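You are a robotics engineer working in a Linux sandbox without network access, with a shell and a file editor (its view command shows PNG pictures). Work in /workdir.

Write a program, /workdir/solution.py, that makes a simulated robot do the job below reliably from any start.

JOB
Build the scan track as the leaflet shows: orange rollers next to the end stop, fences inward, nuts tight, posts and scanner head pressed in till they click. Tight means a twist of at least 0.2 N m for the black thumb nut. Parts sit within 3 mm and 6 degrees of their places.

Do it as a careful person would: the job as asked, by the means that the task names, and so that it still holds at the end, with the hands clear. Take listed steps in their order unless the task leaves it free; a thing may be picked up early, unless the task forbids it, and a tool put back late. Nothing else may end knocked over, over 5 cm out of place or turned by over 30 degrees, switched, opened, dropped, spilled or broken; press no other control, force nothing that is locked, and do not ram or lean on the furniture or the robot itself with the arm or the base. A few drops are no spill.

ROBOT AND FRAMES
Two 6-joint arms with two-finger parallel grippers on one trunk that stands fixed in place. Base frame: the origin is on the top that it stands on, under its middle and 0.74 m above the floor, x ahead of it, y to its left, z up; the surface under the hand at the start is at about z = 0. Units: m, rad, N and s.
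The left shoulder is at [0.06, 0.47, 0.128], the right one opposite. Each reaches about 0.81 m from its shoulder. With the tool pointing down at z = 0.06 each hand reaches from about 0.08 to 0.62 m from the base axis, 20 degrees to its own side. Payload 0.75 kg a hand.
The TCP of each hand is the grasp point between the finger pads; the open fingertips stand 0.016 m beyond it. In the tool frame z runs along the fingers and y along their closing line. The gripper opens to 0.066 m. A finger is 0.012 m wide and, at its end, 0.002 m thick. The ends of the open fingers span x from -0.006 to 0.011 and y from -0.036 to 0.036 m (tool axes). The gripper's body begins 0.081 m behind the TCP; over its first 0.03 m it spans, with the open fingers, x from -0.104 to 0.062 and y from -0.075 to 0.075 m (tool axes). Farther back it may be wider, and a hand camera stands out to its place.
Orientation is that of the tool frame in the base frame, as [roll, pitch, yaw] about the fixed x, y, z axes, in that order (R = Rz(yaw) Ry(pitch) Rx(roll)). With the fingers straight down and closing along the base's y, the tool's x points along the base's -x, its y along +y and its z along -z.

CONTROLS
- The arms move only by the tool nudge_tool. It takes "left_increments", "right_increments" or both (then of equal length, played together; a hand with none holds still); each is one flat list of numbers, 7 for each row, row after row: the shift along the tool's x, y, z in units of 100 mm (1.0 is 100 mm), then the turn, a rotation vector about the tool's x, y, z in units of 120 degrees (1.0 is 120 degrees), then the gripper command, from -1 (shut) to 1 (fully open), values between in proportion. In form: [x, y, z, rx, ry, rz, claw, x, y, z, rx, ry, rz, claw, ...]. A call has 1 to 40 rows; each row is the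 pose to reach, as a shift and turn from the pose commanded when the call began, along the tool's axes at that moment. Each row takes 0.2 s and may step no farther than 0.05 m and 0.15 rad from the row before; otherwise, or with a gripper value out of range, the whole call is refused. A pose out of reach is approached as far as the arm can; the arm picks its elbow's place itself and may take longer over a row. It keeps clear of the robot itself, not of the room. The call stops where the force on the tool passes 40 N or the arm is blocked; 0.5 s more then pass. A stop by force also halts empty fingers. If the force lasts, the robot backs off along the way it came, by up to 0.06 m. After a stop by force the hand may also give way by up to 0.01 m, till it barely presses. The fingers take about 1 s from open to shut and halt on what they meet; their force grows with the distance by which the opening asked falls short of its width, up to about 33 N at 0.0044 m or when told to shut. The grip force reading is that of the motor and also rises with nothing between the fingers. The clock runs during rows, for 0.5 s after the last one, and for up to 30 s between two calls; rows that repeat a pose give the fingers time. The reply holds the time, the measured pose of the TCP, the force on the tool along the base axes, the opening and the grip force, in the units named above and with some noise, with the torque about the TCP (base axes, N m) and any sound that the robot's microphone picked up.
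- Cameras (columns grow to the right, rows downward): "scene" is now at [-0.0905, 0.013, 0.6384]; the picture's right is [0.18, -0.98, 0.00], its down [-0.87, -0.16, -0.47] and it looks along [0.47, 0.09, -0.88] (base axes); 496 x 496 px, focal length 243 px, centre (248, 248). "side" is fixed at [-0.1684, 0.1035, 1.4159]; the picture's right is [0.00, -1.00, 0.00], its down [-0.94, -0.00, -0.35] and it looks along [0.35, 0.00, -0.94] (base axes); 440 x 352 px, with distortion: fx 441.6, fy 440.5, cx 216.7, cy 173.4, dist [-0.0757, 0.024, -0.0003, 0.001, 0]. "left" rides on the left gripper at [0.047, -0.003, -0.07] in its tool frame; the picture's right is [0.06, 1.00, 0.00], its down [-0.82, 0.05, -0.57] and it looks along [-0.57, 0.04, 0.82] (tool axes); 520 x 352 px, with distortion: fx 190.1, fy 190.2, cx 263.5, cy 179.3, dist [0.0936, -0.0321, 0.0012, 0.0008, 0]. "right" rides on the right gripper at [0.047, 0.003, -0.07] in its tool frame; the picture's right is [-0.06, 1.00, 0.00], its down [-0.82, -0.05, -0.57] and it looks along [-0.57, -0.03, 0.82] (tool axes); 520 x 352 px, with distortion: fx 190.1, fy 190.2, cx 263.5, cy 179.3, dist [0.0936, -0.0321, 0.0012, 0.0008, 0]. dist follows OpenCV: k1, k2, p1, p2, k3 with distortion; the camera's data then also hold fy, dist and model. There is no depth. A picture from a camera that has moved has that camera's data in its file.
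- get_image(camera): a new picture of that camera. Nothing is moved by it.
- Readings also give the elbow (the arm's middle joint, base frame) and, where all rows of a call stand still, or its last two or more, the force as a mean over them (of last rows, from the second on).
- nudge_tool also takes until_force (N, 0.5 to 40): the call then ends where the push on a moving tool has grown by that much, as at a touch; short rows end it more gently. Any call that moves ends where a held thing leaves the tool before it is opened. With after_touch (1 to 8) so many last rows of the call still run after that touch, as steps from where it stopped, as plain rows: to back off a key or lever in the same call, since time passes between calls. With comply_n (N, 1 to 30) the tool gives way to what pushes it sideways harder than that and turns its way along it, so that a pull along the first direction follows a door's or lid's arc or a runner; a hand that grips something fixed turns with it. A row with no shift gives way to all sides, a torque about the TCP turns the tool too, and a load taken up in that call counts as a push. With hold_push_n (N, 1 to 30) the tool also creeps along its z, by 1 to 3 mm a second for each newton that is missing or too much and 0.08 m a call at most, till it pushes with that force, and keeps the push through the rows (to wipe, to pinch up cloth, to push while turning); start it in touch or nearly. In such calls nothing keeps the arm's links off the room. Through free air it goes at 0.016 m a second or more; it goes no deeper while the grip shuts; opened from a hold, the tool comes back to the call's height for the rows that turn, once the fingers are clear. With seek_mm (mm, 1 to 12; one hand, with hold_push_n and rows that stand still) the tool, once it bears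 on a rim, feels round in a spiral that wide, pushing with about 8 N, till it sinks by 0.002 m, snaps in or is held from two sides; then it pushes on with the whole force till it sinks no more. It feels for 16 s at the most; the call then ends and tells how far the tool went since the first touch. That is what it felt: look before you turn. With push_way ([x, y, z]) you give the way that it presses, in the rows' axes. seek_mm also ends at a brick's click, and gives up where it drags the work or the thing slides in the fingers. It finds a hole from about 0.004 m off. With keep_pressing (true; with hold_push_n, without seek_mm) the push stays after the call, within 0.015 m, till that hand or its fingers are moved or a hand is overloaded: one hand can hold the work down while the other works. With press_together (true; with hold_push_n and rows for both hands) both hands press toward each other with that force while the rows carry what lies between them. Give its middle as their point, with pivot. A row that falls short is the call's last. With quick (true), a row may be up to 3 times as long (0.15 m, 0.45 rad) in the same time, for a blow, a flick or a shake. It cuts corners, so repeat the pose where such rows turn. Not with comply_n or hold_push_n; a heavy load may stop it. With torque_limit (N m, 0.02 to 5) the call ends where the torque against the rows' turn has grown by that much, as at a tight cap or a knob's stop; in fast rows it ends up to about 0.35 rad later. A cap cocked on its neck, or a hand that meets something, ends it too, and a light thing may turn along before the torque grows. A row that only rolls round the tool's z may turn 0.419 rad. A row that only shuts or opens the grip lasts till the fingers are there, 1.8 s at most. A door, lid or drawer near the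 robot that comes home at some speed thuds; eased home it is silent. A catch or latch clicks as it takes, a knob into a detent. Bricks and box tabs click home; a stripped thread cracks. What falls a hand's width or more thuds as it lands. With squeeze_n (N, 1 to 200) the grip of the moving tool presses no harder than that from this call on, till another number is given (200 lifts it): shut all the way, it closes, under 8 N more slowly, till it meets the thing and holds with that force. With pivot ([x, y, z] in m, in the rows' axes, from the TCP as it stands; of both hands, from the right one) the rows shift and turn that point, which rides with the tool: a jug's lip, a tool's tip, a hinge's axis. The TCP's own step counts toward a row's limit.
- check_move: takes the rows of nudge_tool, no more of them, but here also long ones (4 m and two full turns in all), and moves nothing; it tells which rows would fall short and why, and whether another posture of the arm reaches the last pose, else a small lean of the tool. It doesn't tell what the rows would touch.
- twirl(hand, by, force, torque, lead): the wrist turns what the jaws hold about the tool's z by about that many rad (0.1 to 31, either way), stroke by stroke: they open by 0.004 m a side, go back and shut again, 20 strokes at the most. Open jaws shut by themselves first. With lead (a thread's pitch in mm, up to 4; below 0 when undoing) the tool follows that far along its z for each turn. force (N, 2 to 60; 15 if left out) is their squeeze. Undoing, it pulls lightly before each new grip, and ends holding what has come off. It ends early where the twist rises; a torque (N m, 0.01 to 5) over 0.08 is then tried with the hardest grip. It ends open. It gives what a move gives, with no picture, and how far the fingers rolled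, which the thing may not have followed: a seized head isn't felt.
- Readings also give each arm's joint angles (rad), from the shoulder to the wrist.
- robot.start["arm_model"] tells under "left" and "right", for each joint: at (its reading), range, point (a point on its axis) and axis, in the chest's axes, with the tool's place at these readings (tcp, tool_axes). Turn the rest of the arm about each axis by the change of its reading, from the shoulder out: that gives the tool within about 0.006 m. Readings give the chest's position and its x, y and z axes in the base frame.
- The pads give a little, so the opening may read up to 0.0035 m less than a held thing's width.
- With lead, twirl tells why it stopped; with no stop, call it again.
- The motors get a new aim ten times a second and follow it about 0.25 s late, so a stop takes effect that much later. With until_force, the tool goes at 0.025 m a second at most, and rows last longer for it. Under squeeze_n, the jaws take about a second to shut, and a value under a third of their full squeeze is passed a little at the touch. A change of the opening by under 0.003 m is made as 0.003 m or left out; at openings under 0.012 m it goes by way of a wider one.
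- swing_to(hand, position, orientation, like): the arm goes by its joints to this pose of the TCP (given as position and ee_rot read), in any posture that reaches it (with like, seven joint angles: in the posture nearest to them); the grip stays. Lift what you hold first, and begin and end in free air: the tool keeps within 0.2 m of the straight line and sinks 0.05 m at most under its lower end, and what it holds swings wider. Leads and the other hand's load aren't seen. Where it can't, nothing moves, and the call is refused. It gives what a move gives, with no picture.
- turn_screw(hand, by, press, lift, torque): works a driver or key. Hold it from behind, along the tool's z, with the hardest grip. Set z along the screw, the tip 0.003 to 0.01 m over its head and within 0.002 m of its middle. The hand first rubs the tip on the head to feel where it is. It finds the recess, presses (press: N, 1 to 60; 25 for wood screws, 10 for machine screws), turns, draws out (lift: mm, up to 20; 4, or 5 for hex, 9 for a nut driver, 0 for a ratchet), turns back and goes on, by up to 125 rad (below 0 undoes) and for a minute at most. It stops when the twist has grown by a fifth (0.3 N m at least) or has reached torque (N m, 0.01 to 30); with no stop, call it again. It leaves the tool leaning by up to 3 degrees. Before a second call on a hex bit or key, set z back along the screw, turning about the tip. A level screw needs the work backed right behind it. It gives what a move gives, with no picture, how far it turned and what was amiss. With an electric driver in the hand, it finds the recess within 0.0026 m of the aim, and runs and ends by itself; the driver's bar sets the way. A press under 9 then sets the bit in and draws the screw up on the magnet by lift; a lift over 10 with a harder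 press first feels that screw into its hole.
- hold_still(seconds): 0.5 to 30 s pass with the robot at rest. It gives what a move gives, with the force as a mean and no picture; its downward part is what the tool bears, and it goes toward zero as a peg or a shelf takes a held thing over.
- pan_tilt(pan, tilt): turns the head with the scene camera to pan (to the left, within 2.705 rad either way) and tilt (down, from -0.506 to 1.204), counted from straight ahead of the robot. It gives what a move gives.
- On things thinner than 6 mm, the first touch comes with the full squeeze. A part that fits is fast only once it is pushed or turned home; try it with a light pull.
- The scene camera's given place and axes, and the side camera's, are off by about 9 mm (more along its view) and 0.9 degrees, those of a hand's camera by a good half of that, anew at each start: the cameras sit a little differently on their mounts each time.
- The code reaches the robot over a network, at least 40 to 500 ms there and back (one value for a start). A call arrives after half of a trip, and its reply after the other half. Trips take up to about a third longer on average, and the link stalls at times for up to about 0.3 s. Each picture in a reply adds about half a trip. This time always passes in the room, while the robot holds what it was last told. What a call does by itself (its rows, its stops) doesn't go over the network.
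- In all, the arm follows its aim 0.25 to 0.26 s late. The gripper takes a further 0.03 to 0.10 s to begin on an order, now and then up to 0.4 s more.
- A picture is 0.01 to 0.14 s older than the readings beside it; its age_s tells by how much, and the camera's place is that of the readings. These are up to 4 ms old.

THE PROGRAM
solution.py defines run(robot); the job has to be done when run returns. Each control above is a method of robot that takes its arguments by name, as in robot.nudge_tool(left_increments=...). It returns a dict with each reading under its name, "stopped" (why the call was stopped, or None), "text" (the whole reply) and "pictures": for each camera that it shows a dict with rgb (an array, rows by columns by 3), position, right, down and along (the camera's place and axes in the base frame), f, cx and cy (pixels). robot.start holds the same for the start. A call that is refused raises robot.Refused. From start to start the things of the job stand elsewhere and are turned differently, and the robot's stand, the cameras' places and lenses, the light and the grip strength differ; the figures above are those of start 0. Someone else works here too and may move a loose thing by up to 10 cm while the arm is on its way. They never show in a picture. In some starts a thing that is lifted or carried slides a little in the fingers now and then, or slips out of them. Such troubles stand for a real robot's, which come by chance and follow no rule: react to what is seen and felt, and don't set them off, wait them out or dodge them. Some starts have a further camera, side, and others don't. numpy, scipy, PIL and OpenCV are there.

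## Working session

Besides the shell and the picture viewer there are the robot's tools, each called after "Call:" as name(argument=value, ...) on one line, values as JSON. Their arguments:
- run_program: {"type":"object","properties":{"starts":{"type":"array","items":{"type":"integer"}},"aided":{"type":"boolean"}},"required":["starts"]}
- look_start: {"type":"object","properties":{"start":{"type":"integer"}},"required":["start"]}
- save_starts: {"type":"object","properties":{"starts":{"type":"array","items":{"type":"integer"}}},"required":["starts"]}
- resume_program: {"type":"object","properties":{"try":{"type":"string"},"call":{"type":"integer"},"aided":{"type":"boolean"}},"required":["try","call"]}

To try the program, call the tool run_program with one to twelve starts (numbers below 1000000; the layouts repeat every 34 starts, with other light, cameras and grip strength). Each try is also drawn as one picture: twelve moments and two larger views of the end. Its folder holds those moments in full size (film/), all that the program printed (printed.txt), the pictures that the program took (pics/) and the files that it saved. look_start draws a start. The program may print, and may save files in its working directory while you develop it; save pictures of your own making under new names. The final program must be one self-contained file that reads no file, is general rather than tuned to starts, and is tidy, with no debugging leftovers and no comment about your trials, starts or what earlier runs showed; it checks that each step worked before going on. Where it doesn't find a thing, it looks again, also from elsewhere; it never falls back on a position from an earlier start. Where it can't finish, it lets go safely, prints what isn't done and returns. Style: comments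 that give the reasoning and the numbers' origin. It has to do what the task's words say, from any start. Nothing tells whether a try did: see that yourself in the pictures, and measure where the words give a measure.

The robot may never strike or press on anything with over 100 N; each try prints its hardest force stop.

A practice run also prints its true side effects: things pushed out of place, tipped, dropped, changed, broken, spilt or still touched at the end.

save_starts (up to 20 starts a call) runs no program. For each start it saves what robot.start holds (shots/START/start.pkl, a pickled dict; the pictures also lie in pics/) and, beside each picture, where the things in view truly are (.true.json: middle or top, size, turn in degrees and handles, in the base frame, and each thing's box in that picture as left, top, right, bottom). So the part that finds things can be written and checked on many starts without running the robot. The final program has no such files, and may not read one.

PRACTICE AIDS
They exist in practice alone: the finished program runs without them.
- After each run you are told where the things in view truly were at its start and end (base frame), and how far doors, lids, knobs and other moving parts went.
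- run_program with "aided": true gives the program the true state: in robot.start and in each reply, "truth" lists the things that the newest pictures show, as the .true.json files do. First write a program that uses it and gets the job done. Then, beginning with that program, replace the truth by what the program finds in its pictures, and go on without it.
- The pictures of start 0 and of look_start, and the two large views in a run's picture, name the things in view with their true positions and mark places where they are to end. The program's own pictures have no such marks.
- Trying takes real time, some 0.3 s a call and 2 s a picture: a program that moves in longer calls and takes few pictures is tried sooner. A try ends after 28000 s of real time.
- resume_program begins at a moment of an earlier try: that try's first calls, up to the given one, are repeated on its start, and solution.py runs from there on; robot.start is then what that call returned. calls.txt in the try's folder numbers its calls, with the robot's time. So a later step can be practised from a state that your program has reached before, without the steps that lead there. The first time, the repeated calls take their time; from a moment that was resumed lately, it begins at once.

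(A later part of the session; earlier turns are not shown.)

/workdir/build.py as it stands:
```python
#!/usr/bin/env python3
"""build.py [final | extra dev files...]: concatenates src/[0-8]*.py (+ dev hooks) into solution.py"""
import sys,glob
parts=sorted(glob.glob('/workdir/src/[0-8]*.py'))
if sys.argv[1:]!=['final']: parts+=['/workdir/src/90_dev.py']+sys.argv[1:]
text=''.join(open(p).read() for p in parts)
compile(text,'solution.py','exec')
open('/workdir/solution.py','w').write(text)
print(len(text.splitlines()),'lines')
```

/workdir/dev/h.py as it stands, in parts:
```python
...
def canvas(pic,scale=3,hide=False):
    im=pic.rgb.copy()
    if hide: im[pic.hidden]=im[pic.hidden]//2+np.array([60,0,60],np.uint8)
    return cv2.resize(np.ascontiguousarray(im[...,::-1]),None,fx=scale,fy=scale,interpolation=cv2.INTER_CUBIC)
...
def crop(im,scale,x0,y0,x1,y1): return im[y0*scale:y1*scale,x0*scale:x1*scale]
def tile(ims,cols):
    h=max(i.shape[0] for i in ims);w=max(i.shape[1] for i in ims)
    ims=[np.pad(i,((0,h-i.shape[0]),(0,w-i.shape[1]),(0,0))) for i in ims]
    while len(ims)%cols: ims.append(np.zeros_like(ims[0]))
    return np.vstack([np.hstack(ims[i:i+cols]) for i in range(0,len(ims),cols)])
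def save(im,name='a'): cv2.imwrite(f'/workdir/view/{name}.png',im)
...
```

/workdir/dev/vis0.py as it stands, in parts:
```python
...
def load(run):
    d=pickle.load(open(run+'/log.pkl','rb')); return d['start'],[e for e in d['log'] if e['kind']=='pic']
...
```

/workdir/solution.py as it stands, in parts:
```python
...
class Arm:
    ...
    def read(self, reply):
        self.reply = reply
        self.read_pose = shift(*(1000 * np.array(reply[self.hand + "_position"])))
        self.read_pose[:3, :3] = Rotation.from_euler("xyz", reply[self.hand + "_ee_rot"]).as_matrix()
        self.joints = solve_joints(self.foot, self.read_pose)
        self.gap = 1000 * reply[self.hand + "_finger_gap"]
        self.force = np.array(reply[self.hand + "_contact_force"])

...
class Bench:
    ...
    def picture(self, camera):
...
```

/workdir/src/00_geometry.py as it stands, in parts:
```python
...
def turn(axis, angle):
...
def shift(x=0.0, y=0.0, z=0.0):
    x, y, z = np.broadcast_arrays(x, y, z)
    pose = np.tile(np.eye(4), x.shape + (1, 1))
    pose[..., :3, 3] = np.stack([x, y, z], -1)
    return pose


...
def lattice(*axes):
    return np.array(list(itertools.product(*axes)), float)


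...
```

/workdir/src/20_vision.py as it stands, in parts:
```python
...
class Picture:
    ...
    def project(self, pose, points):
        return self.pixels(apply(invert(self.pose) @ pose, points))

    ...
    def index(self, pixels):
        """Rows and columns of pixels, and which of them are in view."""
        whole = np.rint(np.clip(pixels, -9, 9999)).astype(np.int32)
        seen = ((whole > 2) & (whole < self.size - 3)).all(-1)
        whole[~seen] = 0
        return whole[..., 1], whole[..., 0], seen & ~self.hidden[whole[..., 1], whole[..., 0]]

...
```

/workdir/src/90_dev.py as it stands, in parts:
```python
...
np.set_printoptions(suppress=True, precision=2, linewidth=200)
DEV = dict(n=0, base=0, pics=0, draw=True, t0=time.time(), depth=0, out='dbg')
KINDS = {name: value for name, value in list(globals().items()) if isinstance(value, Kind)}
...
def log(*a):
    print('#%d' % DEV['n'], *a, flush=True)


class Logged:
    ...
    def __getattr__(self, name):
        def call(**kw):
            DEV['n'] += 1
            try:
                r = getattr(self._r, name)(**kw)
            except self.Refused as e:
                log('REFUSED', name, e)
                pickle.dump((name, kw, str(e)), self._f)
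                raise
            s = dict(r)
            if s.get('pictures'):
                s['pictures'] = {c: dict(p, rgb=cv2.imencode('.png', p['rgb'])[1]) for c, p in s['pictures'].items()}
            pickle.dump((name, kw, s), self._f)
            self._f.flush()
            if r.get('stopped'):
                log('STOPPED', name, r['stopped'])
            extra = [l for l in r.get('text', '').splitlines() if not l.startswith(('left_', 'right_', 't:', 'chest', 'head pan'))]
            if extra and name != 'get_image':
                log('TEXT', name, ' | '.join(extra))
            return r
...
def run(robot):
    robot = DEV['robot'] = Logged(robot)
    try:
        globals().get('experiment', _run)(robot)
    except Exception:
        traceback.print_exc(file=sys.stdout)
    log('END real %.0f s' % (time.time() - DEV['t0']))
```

Call:
run_program(starts=[0,2,19,23])

```text
start 0: the program ran to its end; ended at 124 s after 58 calls; force stops 0; side effects: none; picture: runs/009_start0/film.png
truly, at the start (base frame, m): track frame middle [0.235, 0.196, 0.03], turned -180.0 degrees; steel roller middle [0.278, 0.44, 0.024], turned 180.0 degrees; steel roller middle [0.368, 0.44, 0.024], turned 0.0 degrees; steel roller middle [0.416, 0.44, 0.024], turned 180.0 degrees; steel roller middle [0.506, 0.44, 0.024], turned 0.0 degrees; steel roller middle [0.554, 0.44, 0.024], turned 180.0 degrees; brake roller middle [0.322, 0.44, 0.024], turned 0.0 degrees; brake roller middle [0.46, 0.44, 0.024], turned 0.0 degrees; end stop middle [0.573, -0.184, 0.033], turned -1.0 degrees; guide rail middle [0.469, 0.107, 0.015], turned -86.0 degrees; guide rail middle [0.529, 0.113, 0.015], turned -88.0 degrees; arch beam middle [0.406, -0.198, 0.008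], turned -84.0 degrees; black thumb nut middle [0.207, -0.054, 0.007], turned -62.0 degrees; black thumb nut middle [0.205, -0.135, 0.007], turned 141.0 degrees; black thumb nut middle [0.348, -0.028, 0.007], turned 139.0 degrees; black thumb nut middle [0.267, -0.176, 0.007], turned 81.0 degrees
truly, at the end (base frame, m): track frame middle [0.235, 0.196, 0.03], turned -180.0 degrees; steel roller middle [0.278, 0.44, 0.024], turned 180.0 degrees; steel roller middle [0.368, 0.44, 0.024], turned 0.0 degrees; steel roller middle [0.416, 0.44, 0.024], turned 180.0 degrees; steel roller middle [0.506, 0.44, 0.024], turned 0.0 degrees; steel roller middle [0.554, 0.44, 0.024], turned 180.0 degrees; brake roller middle [0.322, 0.44, 0.024], turned 0.0 degrees; brake roller middle [0.46, 0.44, 0.024], turned 0.0 degrees; end stop middle [0.573, -0.184, 0.033], turned -1.0 degrees; guide rail middle [0.469, 0.107, 0.015], turned -86.0 degrees; guide rail middle [0.529, 0.113, 0.015], turned -88.0 degrees; arch beam middle [0.406, -0.198, 0.008], turned -84.0 degrees; black thumb nut middle [0.207, -0.054, 0.007], turned -62.0 degrees; black thumb nut middle [0.205, -0.135, 0.007], turned 141.0 degrees; black thumb nut middle [0.348, -0.028, 0.007], turned 139.0 degrees; black thumb nut middle [0.267, -0.176, 0.007], turned 81.0 degrees
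fit frame (232.2 194.9 0.4|yaw -180.0 tilt 0.0) moved [-0.2 -0.3 0.4|0.0 -0.0 -0.1] sd [0.1 0.2 0.3|0.2 0.1 0.1] score 0.51 col 0.77 n 628
#43 TEXT nudge_tool right joints allow a turn about the tool's z of: [0.349, -5.585]
#44   fit frame (231.8 194.3 -0.0|yaw -179.9 tilt 0.2) moved [-0.1 0.1 -0.0|-0.2 0.0 -0.1] sd [0.1 0.1 0.2|0.1 0.1 0.0] score 0.53 col 0.48 n 633
#45 TEXT nudge_tool right joints allow a turn about the tool's z of: [0.175, -5.76]
#46   fit frame (231.9 194.6 -0.4|yaw -179.8 tilt 0.2) moved [-0.3 -0.3 -0.4|-0.0 0.2 0.1] sd [0.1 0.1 0.2|0.2 0.1 0.0] score 0.55 col 0.68 n 686
#46 left [-0.99  0.34 -0.32  2.88  1.71  1.61] [ 1.19 -3.4  -5.1 ] [ 0.1  -0.25] [ 1.57 -1.25  2.66] [0.09 0.2  0.16]
#46 right [ 2.33  0.37  0.29 -7.08  0.29 -2.32] [-0.57  2.73 -5.35] [-0.45 -0.77] [ 2.07  2.05 -8.66] [ 0.07 -0.02 -0.08]
#46 [[ 0.27  0.31 -0.57 -0.63 -0.03 -0.05]
 [-0.67 -0.09  0.18  0.34  0.02 -0.39]
 [-0.15  0.43  0.26 -0.21  0.41  0.14]
 [ 0.58 -0.65  0.14  0.12 -0.38  0.14]
 [-0.07 -0.25 -0.49 -0.42 -0.08  0.34]
 [-0.4  -0.32 -0.56  0.66  0.27 -0.35]
 [-0.24 -0.03  0.45  0.71 -0.38  0.02]
 [ 0.63  0.64  0.44 -0.17 -0.09  0.23]
 [-0.03 -1.11  0.05 -0.71 -0.66 -0.32]
 [ 0.58  0.62  0.19  0.73  0.51 -0.51]
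 [-0.51 -0.21  0.08  0.39  0.63 -0.13]
 [-0.27  0.1   0.12 -0.43 -0.26 -0.04]
 [-0.23  0.19 -0.66 -0.41  0.32  0.65]
 [-0.2  -0.01 -0.36 -0.25  0.66  0.49]
 [ 0.2  -0.06 -0.11  0.66  0.22  0.55]
 [ 0.45  0.48  0.71  0.09 -1.07 -0.83]]
#47 TEXT nudge_tool right joints allow a turn about the tool's z of: [2.967, -2.967]
#49   fit frame (235.9 190.9 -4.7|yaw 179.1 tilt 0.2) moved [-4.1 3.4 -4.7|0.1 -0.2 -1.1] sd [0.6 0.5 1.2|0.4 0.3 0.1] score 0.59 col 0.95 n 551
#49 [3.7 0.8 -4.4|0.2 -0.7 -0.8]
#51   detect frame 1 (231.8 194.4 -0.1|yaw -179.9 tilt 0.0) 0.56
#51   detect leaflet 1 (528.7 211.5 -0.4|yaw -34.1 tilt 30.0) 0.19
#51   detect tray 1 (399.8 438.0 -0.9|yaw 179.8 tilt 0.5) 0.35
#51   detect stand 1 (462.9 -179.7 -0.6|yaw -1.2 tilt 0.1) 0.56
#51   detect rail 2
#51   detect end stop 1 (563.8 -182.5 -1.1|yaw 178.9 tilt 0.3) 0.49
#51   detect beam 1 (400.3 -197.2 -0.4|yaw -84.2 tilt 0.3) 0.58
#51   detect nut 4 (198.7 -135.1 -0.0|yaw 166.8 tilt 0.0) 0.49 (260.7 -175.6 -0.1|yaw -23.6 tilt 0.0) 0.48 (200.4 -54.5 -0.0|yaw 20.6 tilt 0.0) 0.48 (340.5 -29.8 -0.1|yaw -80.2 tilt 0.0) 0.41
#53   detect rail 2
#55   detect rail 2
#57   detect rail 2
#58   detect rail 2 (540.4 5.4 0.9|yaw 89.5 tilt 0.4) 0.17
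#58 CHECKPOINT  real 113 s
#58 END real 113 s

start 2: the program ran to its end; ended at 114 s after 51 calls; force stops 0; side effects: none; picture: runs/009_start2/film.png
truly, at the start (base frame, m): track frame middle [0.331, -0.05, 0.03], turned -98.0 degrees; steel roller middle [0.278, 0.24, 0.024], turned 180.0 degrees; steel roller middle [0.368, 0.24, 0.024], turned 0.0 degrees; steel roller middle [0.416, 0.24, 0.024], turned 180.0 degrees; steel roller middle [0.506, 0.24, 0.024], turned 0.0 degrees; steel roller middle [0.554, 0.24, 0.024], turned 180.0 degrees; brake roller middle [0.322, 0.24, 0.024], turned 0.0 degrees; brake roller middle [0.46, 0.24, 0.024], turned 0.0 degrees; end stop middle [0.615, -0.461, 0.033], turned 4.0 degrees; guide rail middle [0.519, -0.088, 0.015], turned -91.0 degrees; guide rail middle [0.566, -0.045, 0.015], turned -90.0 degrees; arch beam middle [0.412, -0.557, 0.008], turned 173.0 degrees; black thumb nut middle [0.223, -0.307, 0.007], turned 161.0 degrees; black thumb nut middle [0.391, -0.367, 0.007], turned 98.0 degrees; black thumb nut middle [0.32, -0.311, 0.007], turned 73.0 degrees; black thumb nut middle [0.292, -0.388, 0.007], turned 78.0 degrees
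truly, at the end (base frame, m): track frame middle [0.331, -0.05, 0.03], turned -98.0 degrees; steel roller middle [0.278, 0.24, 0.024], turned 180.0 degrees; steel roller middle [0.368, 0.24, 0.024], turned 0.0 degrees; steel roller middle [0.416, 0.24, 0.024], turned 180.0 degrees; steel roller middle [0.506, 0.24, 0.024], turned 0.0 degrees; steel roller middle [0.554, 0.24, 0.024], turned 180.0 degrees; brake roller middle [0.322, 0.24, 0.024], turned 0.0 degrees; brake roller middle [0.46, 0.24, 0.024], turned 0.0 degrees; end stop middle [0.615, -0.461, 0.033], turned 4.0 degrees; guide rail middle [0.519, -0.088, 0.015], turned -91.0 degrees; guide rail middle [0.566, -0.045, 0.015], turned -90.0 degrees; arch beam middle [0.412, -0.557, 0.008], turned 173.0 degrees; black thumb nut middle [0.223, -0.307, 0.007], turned 161.0 degrees; black thumb nut middle [0.391, -0.367, 0.007], turned 98.0 degrees; black thumb nut middle [0.32, -0.311, 0.007], turned 73.0 degrees; black thumb nut middle [0.292, -0.388, 0.007], turned 78.0 degrees
t the tool's z of: [0.698, -5.411]
#42   fit frame (331.2 -46.7 0.0|yaw -98.1 tilt 0.1) moved [-0.1 0.1 0.0|0.1 0.0 0.0] sd [0.2 0.3 0.3|0.2 0.1 0.1] score 0.50 col 0.75 n 676
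#43 TEXT nudge_tool right joints allow a turn about the tool's z of: [4.363, -1.745]
#44   fit frame (331.2 -46.6 -0.0|yaw -98.1 tilt 0.2) moved [-0.2 0.0 -0.0|-0.1 -0.2 -0.0] sd [0.1 0.1 0.2|0.1 0.1 0.0] score 0.50 col 0.76 n 818
#45 TEXT nudge_tool right joints allow a turn about the tool's z of: [3.491, -2.618]
#46   fit frame (331.3 -46.6 -0.2|yaw -98.2 tilt 0.1) moved [-0.1 0.2 -0.2|0.0 0.0 -0.1] sd [0.3 0.2 0.4|0.2 0.1 0.1] score 0.49 col 0.95 n 698
#46 left [ 0.28  0.48 -0.15  0.37  0.91 -3.68] [-0.71  1.43 -5.09] [-0.18 -0.2 ] [2.54 1.72 1.41] [0.19 0.16 0.01]
#46 right [ 0.21  0.19 -0.09  0.85 -0.71 -3.68] [ 0.75  1.03 -4.05] [ 0.04 -0.06] [-2.14  2.24  1.46] [ 0.27 -0.01 -0.07]
#46 [[-0.82 -0.41  0.75  0.12  0.87  0.13]
 [-0.51 -0.49  0.67 -1.27 -0.02 -0.31]
 [ 0.42  0.7  -1.23  0.18 -1.07 -0.17]
 [-0.2  -0.1   1.32  0.28  0.76  0.14]
 [ 0.4   0.39 -0.02  0.81  0.36 -0.26]
 [-0.97 -0.57  0.75 -0.13  0.73  0.44]
 [ 0.57 -0.   -0.16  0.05  0.19  0.07]
 [ 0.7   0.56 -0.93  0.88 -1.03 -0.44]
 [ 0.24  0.48  0.51 -0.72 -0.32  0.15]
 [-0.09 -0.71  0.02  0.15 -0.17 -0.68]
 [ 0.01  0.43 -0.74  0.49  0.16  0.47]
 [-0.23 -0.42 -0.31  0.14 -0.01  0.09]
 [-0.15  0.47  0.34  0.4  -0.34 -0.19]
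 [-0.04  0.05 -0.02 -0.34 -0.15 -0.23]
 [ 0.14 -0.04  0.06  0.5   0.91  0.03]
 [ 0.11 -0.23  0.32 -0.1  -0.21  0.49]]
#47 TEXT nudge_tool right joints allow a turn about the tool's z of: [2.967, -2.967]
#49   fit frame (332.0 -32.7 -4.2|yaw -97.8 tilt 0.6) moved [-14.0 -1.0 -4.2|-0.1 0.6 0.3] sd [0.3 0.8 1.1|0.3 0.3 0.2] score 0.64 col 0.93 n 526
#49 [4.7 -0.2 -3.8|0.0 0.7 -0.0]
#51   detect frame 1 (331.4 -46.8 -0.4|yaw -98.1 tilt 0.1) 0.59
#51   detect leaflet 1 (527.1 125.1 0.4|yaw -63.9 tilt 30.2) 0.15
#51   detect tray 1 (401.0 243.5 -1.0|yaw -179.6 tilt 0.4) 0.37
#51   detect stand 1 (468.2 -372.9 0.2|yaw -178.4 tilt 0.3) 0.30
#51   detect rail 2 (515.7 -82.2 -0.4|yaw -90.2 tilt 0.0) 0.54 (560.7 -39.6 -0.6|yaw -90.4 tilt 0.0) 0.49
#51   detect end stop 1 (612.0 -452.2 -0.6|yaw 6.1 tilt 0.2) 0.53
#51   detect beam 1 (415.3 -551.1 -1.3|yaw 173.7 tilt 0.1) 0.74
#51   detect nut 4 (223.6 -302.2 -0.2|yaw 88.4 tilt 0.0) 0.65 (292.6 -382.2 -0.6|yaw 138.4 tilt 0.0) 0.58 (391.5 -360.9 -0.5|yaw -77.0 tilt 0.0) 0.54 (319.9 -305.5 -0.4|yaw 24.6 tilt 0.0) 0.51
#51 CHECKPOINT  real 101 s
#51 END real 101 s

start 19: the program ran to its end; ended at 124 s after 58 calls; force stops 0; side effects: none; picture: runs/009_start19/film.png
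truly, at the start (base frame, m): track frame middle [0.197, 0.223, 0.03], turned 13.0 degrees; steel roller middle [0.228, 0.49, 0.024], turned 180.0 degrees; steel roller middle [0.318, 0.49, 0.024], turned 0.0 degrees; steel roller middle [0.366, 0.49, 0.024], turned 180.0 degrees; steel roller middle [0.456, 0.49, 0.024], turned 0.0 degrees; steel roller middle [0.504, 0.49, 0.024], turned 180.0 degrees; brake roller middle [0.272, 0.49, 0.024], turned 0.0 degrees; brake roller middle [0.41, 0.49, 0.024], turned 0.0 degrees; end stop middle [0.56, -0.127, 0.033], turned 31.0 degrees; guide rail middle [0.464, 0.208, 0.015], turned -91.0 degrees; guide rail middle [0.516, 0.205, 0.015], turned -90.0 degrees; arch beam middle [0.359, -0.107, 0.008], turned -94.0 degrees; black thumb nut middle [0.199, -0.055, 0.007], turned 9.0 degrees; black thumb nut middle [0.098, -0.056, 0.007], turned -180.0 degrees; black thumb nut middle [0.293, -0.027, 0.007], turned -31.0 degrees; black thumb nut middle [0.289, -0.175, 0.007], turned -31.0 degrees
truly, at the end (base frame, m): track frame middle [0.197, 0.223, 0.03], turned 13.0 degrees; steel roller middle [0.228, 0.49, 0.024], turned 180.0 degrees; steel roller middle [0.318, 0.49, 0.024], turned 0.0 degrees; steel roller middle [0.366, 0.49, 0.024], turned 180.0 degrees; steel roller middle [0.456, 0.49, 0.024], turned 0.0 degrees; steel roller middle [0.504, 0.49, 0.024], turned 180.0 degrees; brake roller middle [0.272, 0.49, 0.024], turned 0.0 degrees; brake roller middle [0.41, 0.49, 0.024], turned 0.0 degrees; end stop middle [0.56, -0.127, 0.033], turned 31.0 degrees; guide rail middle [0.464, 0.208, 0.015], turned -91.0 degrees; guide rail middle [0.516, 0.205, 0.015], turned -90.0 degrees; arch beam middle [0.359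, -0.107, 0.008], turned -94.0 degrees; black thumb nut middle [0.199, -0.055, 0.007], turned 9.0 degrees; black thumb nut middle [0.098, -0.056, 0.007], turned -180.0 degrees; black thumb nut middle [0.293, -0.027, 0.007], turned -31.0 degrees; black thumb nut middle [0.289, -0.175, 0.007], turned -31.0 degrees
llow a turn about the tool's z of: [1.047, -4.887]
#42   fit frame (197.5 222.3 -0.0|yaw 13.5 tilt 0.3) moved [-0.4 -0.1 -0.0|-0.3 0.0 -0.1] sd [0.1 0.1 0.2|0.1 0.1 0.1] score 0.46 col 0.64 n 770
#43 TEXT nudge_tool right joints allow a turn about the tool's z of: [1.745, -4.189]
#44   fit frame (197.8 223.1 0.1|yaw 13.6 tilt 0.1) moved [0.1 0.3 0.1|-0.1 0.1 0.0] sd [0.1 0.1 0.2|0.1 0.1 0.1] score 0.43 col 0.53 n 740
#45 TEXT nudge_tool right joints allow a turn about the tool's z of: [3.665, -2.269]
#46   fit frame (197.7 222.3 0.3|yaw 13.6 tilt 0.1) moved [-0.1 -0.4 0.3|-0.1 -0.0 0.0] sd [0.1 0.3 0.3|0.1 0.1 0.1] score 0.44 col 0.66 n 686
#46 left [ 0.3  -0.43 -0.31  0.21  0.9  -5.34] [ 1.61 -0.39 -4.89] [0.1  0.48] [-1.27 -0.07  0.59] [-0.41  0.33  0.13]
#46 right [ 0.3   0.3  -0.77 -0.58 -0.04  6.63] [ 0.26  0.76 -4.77] [-0.11  0.11] [0.29 4.27 8.47] [0.31 0.17 0.26]
#46 [[-0.62  0.18  0.21  0.92 -0.5   0.09]
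 [ 0.46  0.13 -0.69 -0.26 -0.17 -0.17]
 [ 0.54 -0.52  0.33 -0.62  0.22  0.58]
 [ 0.18  0.88 -0.87  0.01 -0.53 -0.59]
 [-0.66 -0.12  0.84 -0.51  0.72 -0.16]
 [ 0.52  0.29  0.76 -0.24  0.84 -0.49]
 [-0.09 -0.25 -0.29  1.12 -0.24 -0.12]
 [-0.27 -0.54 -0.39 -0.44  0.52  0.24]
 [-0.01  0.19  0.19 -0.48 -0.14  0.18]
 [ 0.44  0.38  0.13  0.61 -0.23 -0.69]
 [-0.21 -0.36  0.59 -0.23  0.35  0.15]
 [ 0.06 -0.55 -0.45 -0.9  -0.45 -0.03]
 [-0.54  0.36 -0.02  0.2   0.75  0.01]
 [ 0.45  0.16  0.23  0.93  0.09  0.53]
 [-0.25 -0.56 -0.22  0.21 -0.74 -0.14]
 [ 0.08  0.45 -0.54  0.4   0.18 -0.06]]
#47 TEXT nudge_tool right joints allow a turn about the tool's z of: [2.967, -2.967]
#49   fit frame (205.6 221.7 20.7|yaw 13.2 tilt 0.8) moved [7.5 -2.8 20.7|-0.2 -0.8 -0.3] sd [0.6 0.4 1.1|0.4 0.3 0.1] score 0.55 col 0.92 n 548
#49 [0.5 7.0 15.1|-0.8 -0.2 -0.3]
#51   detect frame 1 (197.6 222.6 0.1|yaw 13.5 tilt 0.1) 0.49
#51   detect leaflet 1 (497.8 249.5 -1.0|yaw -23.3 tilt 30.3) 0.17
#51   detect tray 1 (363.9 489.5 -2.6|yaw -179.9 tilt 0.5) 0.28
#51   detect stand 1 (420.1 -128.7 -0.2|yaw -1.5 tilt 0.3) 0.52
#51   detect rail 2
#51   detect end stop 1 (562.7 -130.3 -0.5|yaw -140.8 tilt 0.1) 0.33
#51   detect beam 1 (360.9 -106.4 0.1|yaw 86.5 tilt 0.2) 0.57
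#51   detect nut 4 (99.4 -56.8 -0.1|yaw 70.4 tilt 0.0) 0.56 (200.2 -55.4 -0.1|yaw 155.4 tilt 0.0) 0.54 (291.9 -26.2 -0.1|yaw 46.4 tilt 0.0) 0.45 (288.5 -173.2 -0.0|yaw 111.3 tilt 0.0) 0.44
#53   detect rail 2
#55   detect rail 2
#57   detect rail 2
#58   detect rail 2
#58 CHECKPOINT  real 109 s
#58 END real 109 s

start 23: the program ran to its end; ended at 146 s after 58 calls; force stops 0; side effects: none; picture: runs/009_start23/film.png
truly, at the start (base frame, m): track frame middle [0.218, -0.068, 0.03], turned 90.0 degrees; steel roller middle [0.278, 0.24, 0.024], turned -180.0 degrees; steel roller middle [0.368, 0.24, 0.024], turned 0.0 degrees; steel roller middle [0.416, 0.24, 0.024], turned -180.0 degrees; steel roller middle [0.506, 0.24, 0.024], turned 0.0 degrees; steel roller middle [0.554, 0.24, 0.024], turned -180.0 degrees; brake roller middle [0.322, 0.24, 0.024], turned 0.0 degrees; brake roller middle [0.46, 0.24, 0.024], turned 0.0 degrees; end stop middle [0.676, -0.385, 0.033], turned 94.0 degrees; guide rail middle [0.454, -0.097, 0.015], turned -87.0 degrees; guide rail middle [0.508, -0.093, 0.015], turned -90.0 degrees; arch beam middle [0.38, -0.413, 0.008], turned -92.0 degrees; black thumb nut middle [0.272, -0.325, 0.007], turned 78.0 degrees; black thumb nut middle [0.266, -0.436, 0.007], turned -87.0 degrees; black thumb nut middle [0.402, -0.196, 0.007], turned 86.0 degrees; black thumb nut middle [0.196, -0.326, 0.007], turned -154.0 degrees
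truly, at the end (base frame, m): track frame middle [0.218, -0.068, 0.03], turned 90.0 degrees; steel roller middle [0.278, 0.24, 0.024], turned -180.0 degrees; steel roller middle [0.368, 0.24, 0.024], turned 0.0 degrees; steel roller middle [0.416, 0.24, 0.024], turned -180.0 degrees; steel roller middle [0.506, 0.24, 0.024], turned 0.0 degrees; steel roller middle [0.554, 0.24, 0.024], turned -180.0 degrees; brake roller middle [0.322, 0.24, 0.024], turned 0.0 degrees; brake roller middle [0.46, 0.24, 0.024], turned 0.0 degrees; end stop middle [0.676, -0.385, 0.033], turned 94.0 degrees; guide rail middle [0.454, -0.097, 0.015], turned -87.0 degrees; guide rail middle [0.508, -0.093, 0.015], turned -90.0 degrees; arch beam middle [0.38, -0.413, 0.008], turned -92.0 degrees; black thumb nut middle [0.272, -0.325, 0.007], turned 78.0 degrees; black thumb nut middle [0.266, -0.436, 0.007], turned -87.0 degrees; black thumb nut middle [0.402, -0.196, 0.007], turned 86.0 degrees; black thumb nut middle [0.196, -0.326, 0.007], turned -154.0 degrees
low a turn about the tool's z of: [2.618, -3.316]
#42   fit frame (223.1 -67.5 0.0|yaw 89.6 tilt 0.1) moved [-0.2 0.1 0.0|-0.1 -0.0 -0.0] sd [0.3 0.3 0.4|0.2 0.1 0.1] score 0.50 col 0.90 n 657
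#43 TEXT nudge_tool right joints allow a turn about the tool's z of: [4.014, -1.92]
#44   fit frame (223.4 -67.3 -0.2|yaw 89.6 tilt 0.1) moved [0.1 -0.2 -0.2|-0.1 0.0 -0.1] sd [0.1 0.2 0.2|0.1 0.1 0.1] score 0.52 col 0.83 n 771
#45 TEXT nudge_tool right joints allow a turn about the tool's z of: [3.665, -2.269]
#46   fit frame (223.0 -67.2 -0.1|yaw 89.7 tilt 0.1) moved [0.1 0.1 -0.1|0.1 0.0 0.0] sd [0.1 0.1 0.3|0.2 0.1 0.1] score 0.57 col 0.71 n 528
#46 left [ 0.22 -0.2  -0.47 -1.51 -1.62 -0.65] [-0.38  3.18 -5.47] [0.22 0.28] [-1.83 -0.54 -1.  ] [-0.27  0.36  0.25]
#46 right [-0.54 -0.3  -0.64  1.34  0.11 -3.38] [ 0.9   0.47 -5.05] [0.19 0.74] [3.46 0.   2.42] [-0.1   0.18  0.03]
#46 [[ 0.14 -0.23  0.24  0.13 -0.2   0.24]
 [ 0.07  0.07  0.48 -0.69  0.07 -0.55]
 [ 0.25  0.22 -0.44 -0.11 -0.11  0.11]
 [-0.11  0.42  0.09 -0.09 -0.02 -0.03]
 [-0.08 -0.   -0.34  0.29  0.08  0.06]
 [ 0.43  0.05  0.43  0.25  0.17  0.03]
 [ 0.18 -0.43 -0.5   0.35 -0.04  0.27]
 [-0.81  0.03 -0.11 -0.55  0.28 -0.13]
 [-0.17 -0.26  0.55 -0.31  0.36  0.12]
 [ 0.02  0.1  -0.03 -0.24 -0.32 -0.3 ]
 [-0.28  0.1  -0.26  0.19  0.01  0.66]
 [ 0.24 -0.44 -0.29 -0.19  0.33 -0.41]
 [ 0.19  0.58 -0.4   0.27 -0.53 -0.16]
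 [ 0.31 -0.17 -0.17  0.12  0.18 -0.  ]
 [-0.17  0.12  0.32  0.22 -0.21  0.36]
 [-0.11 -0.16  0.09 -0.23 -0.18 -0.06]]
#47 TEXT nudge_tool right joints allow a turn about the tool's z of: [2.967, -2.967]
#49   fit frame (225.3 -46.3 7.2|yaw 89.5 tilt 0.9) moved [21.1 -2.0 7.2|-0.5 -0.8 -0.1] sd [0.3 0.6 1.0|0.4 0.3 0.1] score 0.59 col 1.00 n 545
#49 [13.6 0.7 5.6|-0.6 0.5 -0.5]
#51   detect frame 1 (223.4 -67.4 -0.3|yaw 89.7 tilt 0.1) 0.59
#51   detect leaflet 1 (526.2 19.7 -0.4|yaw -37.3 tilt 29.9) 0.17
#51   detect tray 1 (421.2 240.0 -2.1|yaw -0.3 tilt 0.5) 0.39
#51   detect stand 1 (471.1 -378.4 -0.3|yaw -0.0 tilt 0.2) 0.42
#51   detect rail 2
#51   detect end stop 1 (673.5 -383.3 -0.2|yaw 92.2 tilt 0.2) 0.50
#51   detect beam 1 (383.1 -412.0 -0.4|yaw -91.8 tilt 0.3) 0.53
#51   detect nut 4 (199.2 -324.2 -0.1|yaw -174.8 tilt 0.0) 0.47 (272.1 -320.8 -0.2|yaw -173.6 tilt 0.0) 0.41 (267.4 -433.1 0.2|yaw 58.5 tilt 0.0) 0.40 (403.2 -194.8 -0.2|yaw 24.7 tilt 0.0) 0.33
#53   detect rail 2
#55   detect rail 2
#57   detect rail 2
#58   detect rail 2
#58 CHECKPOINT  real 118 s
#58 END real 118 s
```

```bash
cd /workdir
python3 - <<'EOF'
p='/workdir/src/90_dev.py'; s=open(p).read()
s=s.replace('''    print('#%d' % DEV['n'], *a, flush=True)''','''    with open(DEV['log'], 'a') as f:
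        print('#%d' % DEV['n'], *a, file=f)''').replace("out='dbg')","out='dbg', log='dev.log')")
s=s.replace("if not l.startswith(('left_',","if 'joints allow a turn' not in l and not l.startswith(('left_',")
s=s.replace("traceback.print_exc(file=sys.stdout)","log(traceback.format_exc())\n        print(traceback.format_exc()[-500:])")
open(p,'w').write(s)
EOF
cat >> dev/h.py <<'EOF'
def load_log(run):
    f=open(glob.glob(f'/workdir/runs/{run}*/log.pkl')[0],'rb'); L=[]
    while True:
        try: L.append(pickle.load(f))
        except EOFError: break
    for name,kw,r in L[1:]:
        if isinstance(r,dict):
            for p in (r.get('pictures') or {}).values(): p['rgb']=cv2.imdecode(p['rgb'],1)
    return L
class Loader(pickle.Unpickler):
    def persistent_load(s,pid): return None if pid=='robot' else globals()[pid[6:]] if pid.startswith('class ') else globals()[pid]
def load_ck(run,n=None):
    fs=sorted(glob.glob(f'/workdir/runs/{run}*/ck/*.pkl'))
    if n is not None: fs=[f for f in fs if int(os.path.basename(f)[:4])<=n]
    return Loader(open(fs[-1],'rb')).load()
class One:
    def __init__(s,r,start=None): s.r=r; s.start=start
    def get_image(s,camera): return s.r
def pic_at(L,n,bench):
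    bench.robot=One(L[n][2],L[0][2]); cam=L[n][1]['camera']
    r=next(L[k][2] for k in range(n,-1,-1) if isinstance(L[k][2],dict) and 'left_position' in L[k][2])
    for a in bench.arms: a.read(r)
    return bench.picture(cam)
EOF
cat > dev/t1.py <<'EOF'
from h import *
ims=[]
for run in('009_start0','009_start23'):
    L=load_log(run); b=load_ck(run); pic=pic_at(L,51,b); im=canvas(pic,3,True); ims.append(crop(im,3,40,30,496,300))
save(tile(ims,1))
EOF
python3 dev/t1.py
```

```text
(no output)
```

View /workdir/view/a.png

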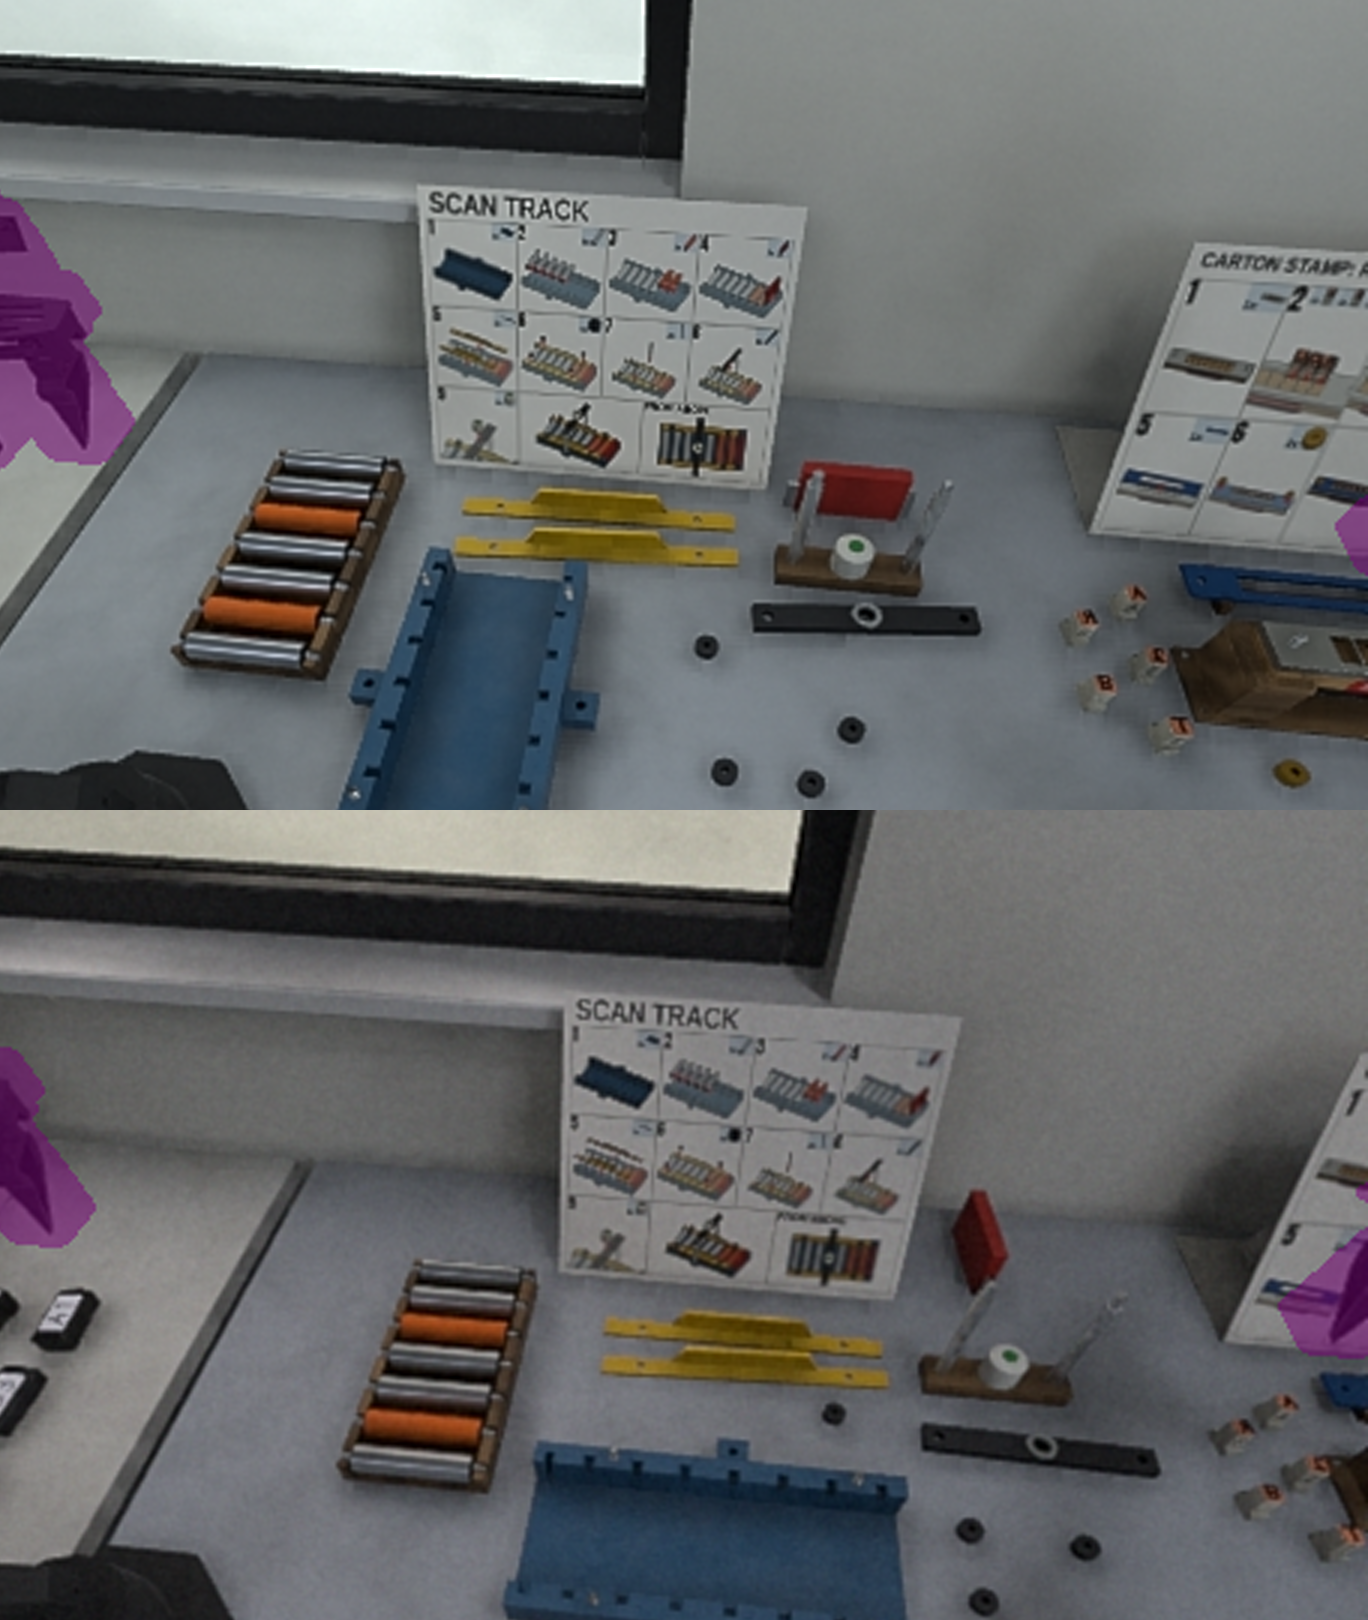

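```bash
cd /workdir && cat > dev/t2.py <<'EOF'
from h import *
run='009_start0'; L=load_log(run); b=load_ck(run); pic=pic_at(L,51,b)
c=(np.array([(418,186),(807,208),(766,489),(434,463)])+.5)/3-.5+[40,30]
def pose(x): return shift(x[0],x[1])@turn(Z,x[2])@turn(Y,x[3])
def res(x): return (pic.project(pose(x),np.array([(0,x[4],x[5]),(0,-x[4],x[5]),(0,-x[4],0),(0,x[4],0)]))-c).ravel()
r=least_squares(res,[570,100,0,.5,210,297]); print(r.x,r.fun); P=pose(r.x)
def rect(pic,P,us,vs,f):
    U,V=np.meshgrid(us,vs); px=pic.project(P,f(U,V).reshape(-1,3)).reshape(*U.shape,2).astype(np.float32)
    im=cv2.remap(np.ascontiguousarray(pic.rgb[...,::-1]),px,None,cv2.INTER_CUBIC)
    for i,u in enumerate(us):
        if u%50==0: im[::6,i]=(0,255,0); cv2.putText(im,'%d'%u,(i,12),0,.4,(0,255,255))
    for i,v in enumerate(vs):
        if v%50==0: im[i,::6]=(0,255,0); cv2.putText(im,'%d'%v,(0,i),0,.4,(0,255,255))
    return im
a=rect(pic,P,np.arange(230,-230,-.5),np.arange(310,-10,-.5),lambda U,V:np.stack([0*U,U,V],-1))
# tray from hand pictures
T=shift(416-2,440-1.5,0); ims=[]
for n in range(5,47):
    if L[n][0]=='get_image' and L[n][1]['camera']=='left':
        p=pic_at(L,n,b); ok=p.index(p.project(T,lattice((-160,0,160),(-80,0,80),[20])))[2].mean(); print(n,ok,p.pose[:3,3])
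        if ok>.6: ims.append(rect(p,T,np.arange(-200,200,.5),np.arange(100,-100,-.5),lambda U,V:np.stack([U,V,0*U+26],-1)))
save(tile([a]+ims[:2],1))
EOF
python3 dev/t2.py
```

```text
[588.22 120.58   0.     0.54 210.32 298.48] [-0.03  0.06 -0.07 -0.06  0.08  0.11  0.04 -0.11]
15 0.0 [296.02 110.79 222.02]
17 0.6666666666666666 [ 66.63 240.09 379.54]
19 0.1111111111111111 [351.17 373.33 230.04]
21 0.5555555555555556 [ 28.51 154.19 286.12]
23 0.7777777777777778 [288.01 306.   287.01]
25 0.1111111111111111 [279.78 340.41 269.43]
27 0.7777777777777778 [ 64.35 321.31 267.11]
29 0.3333333333333333 [190.87 162.02 229.67]
```

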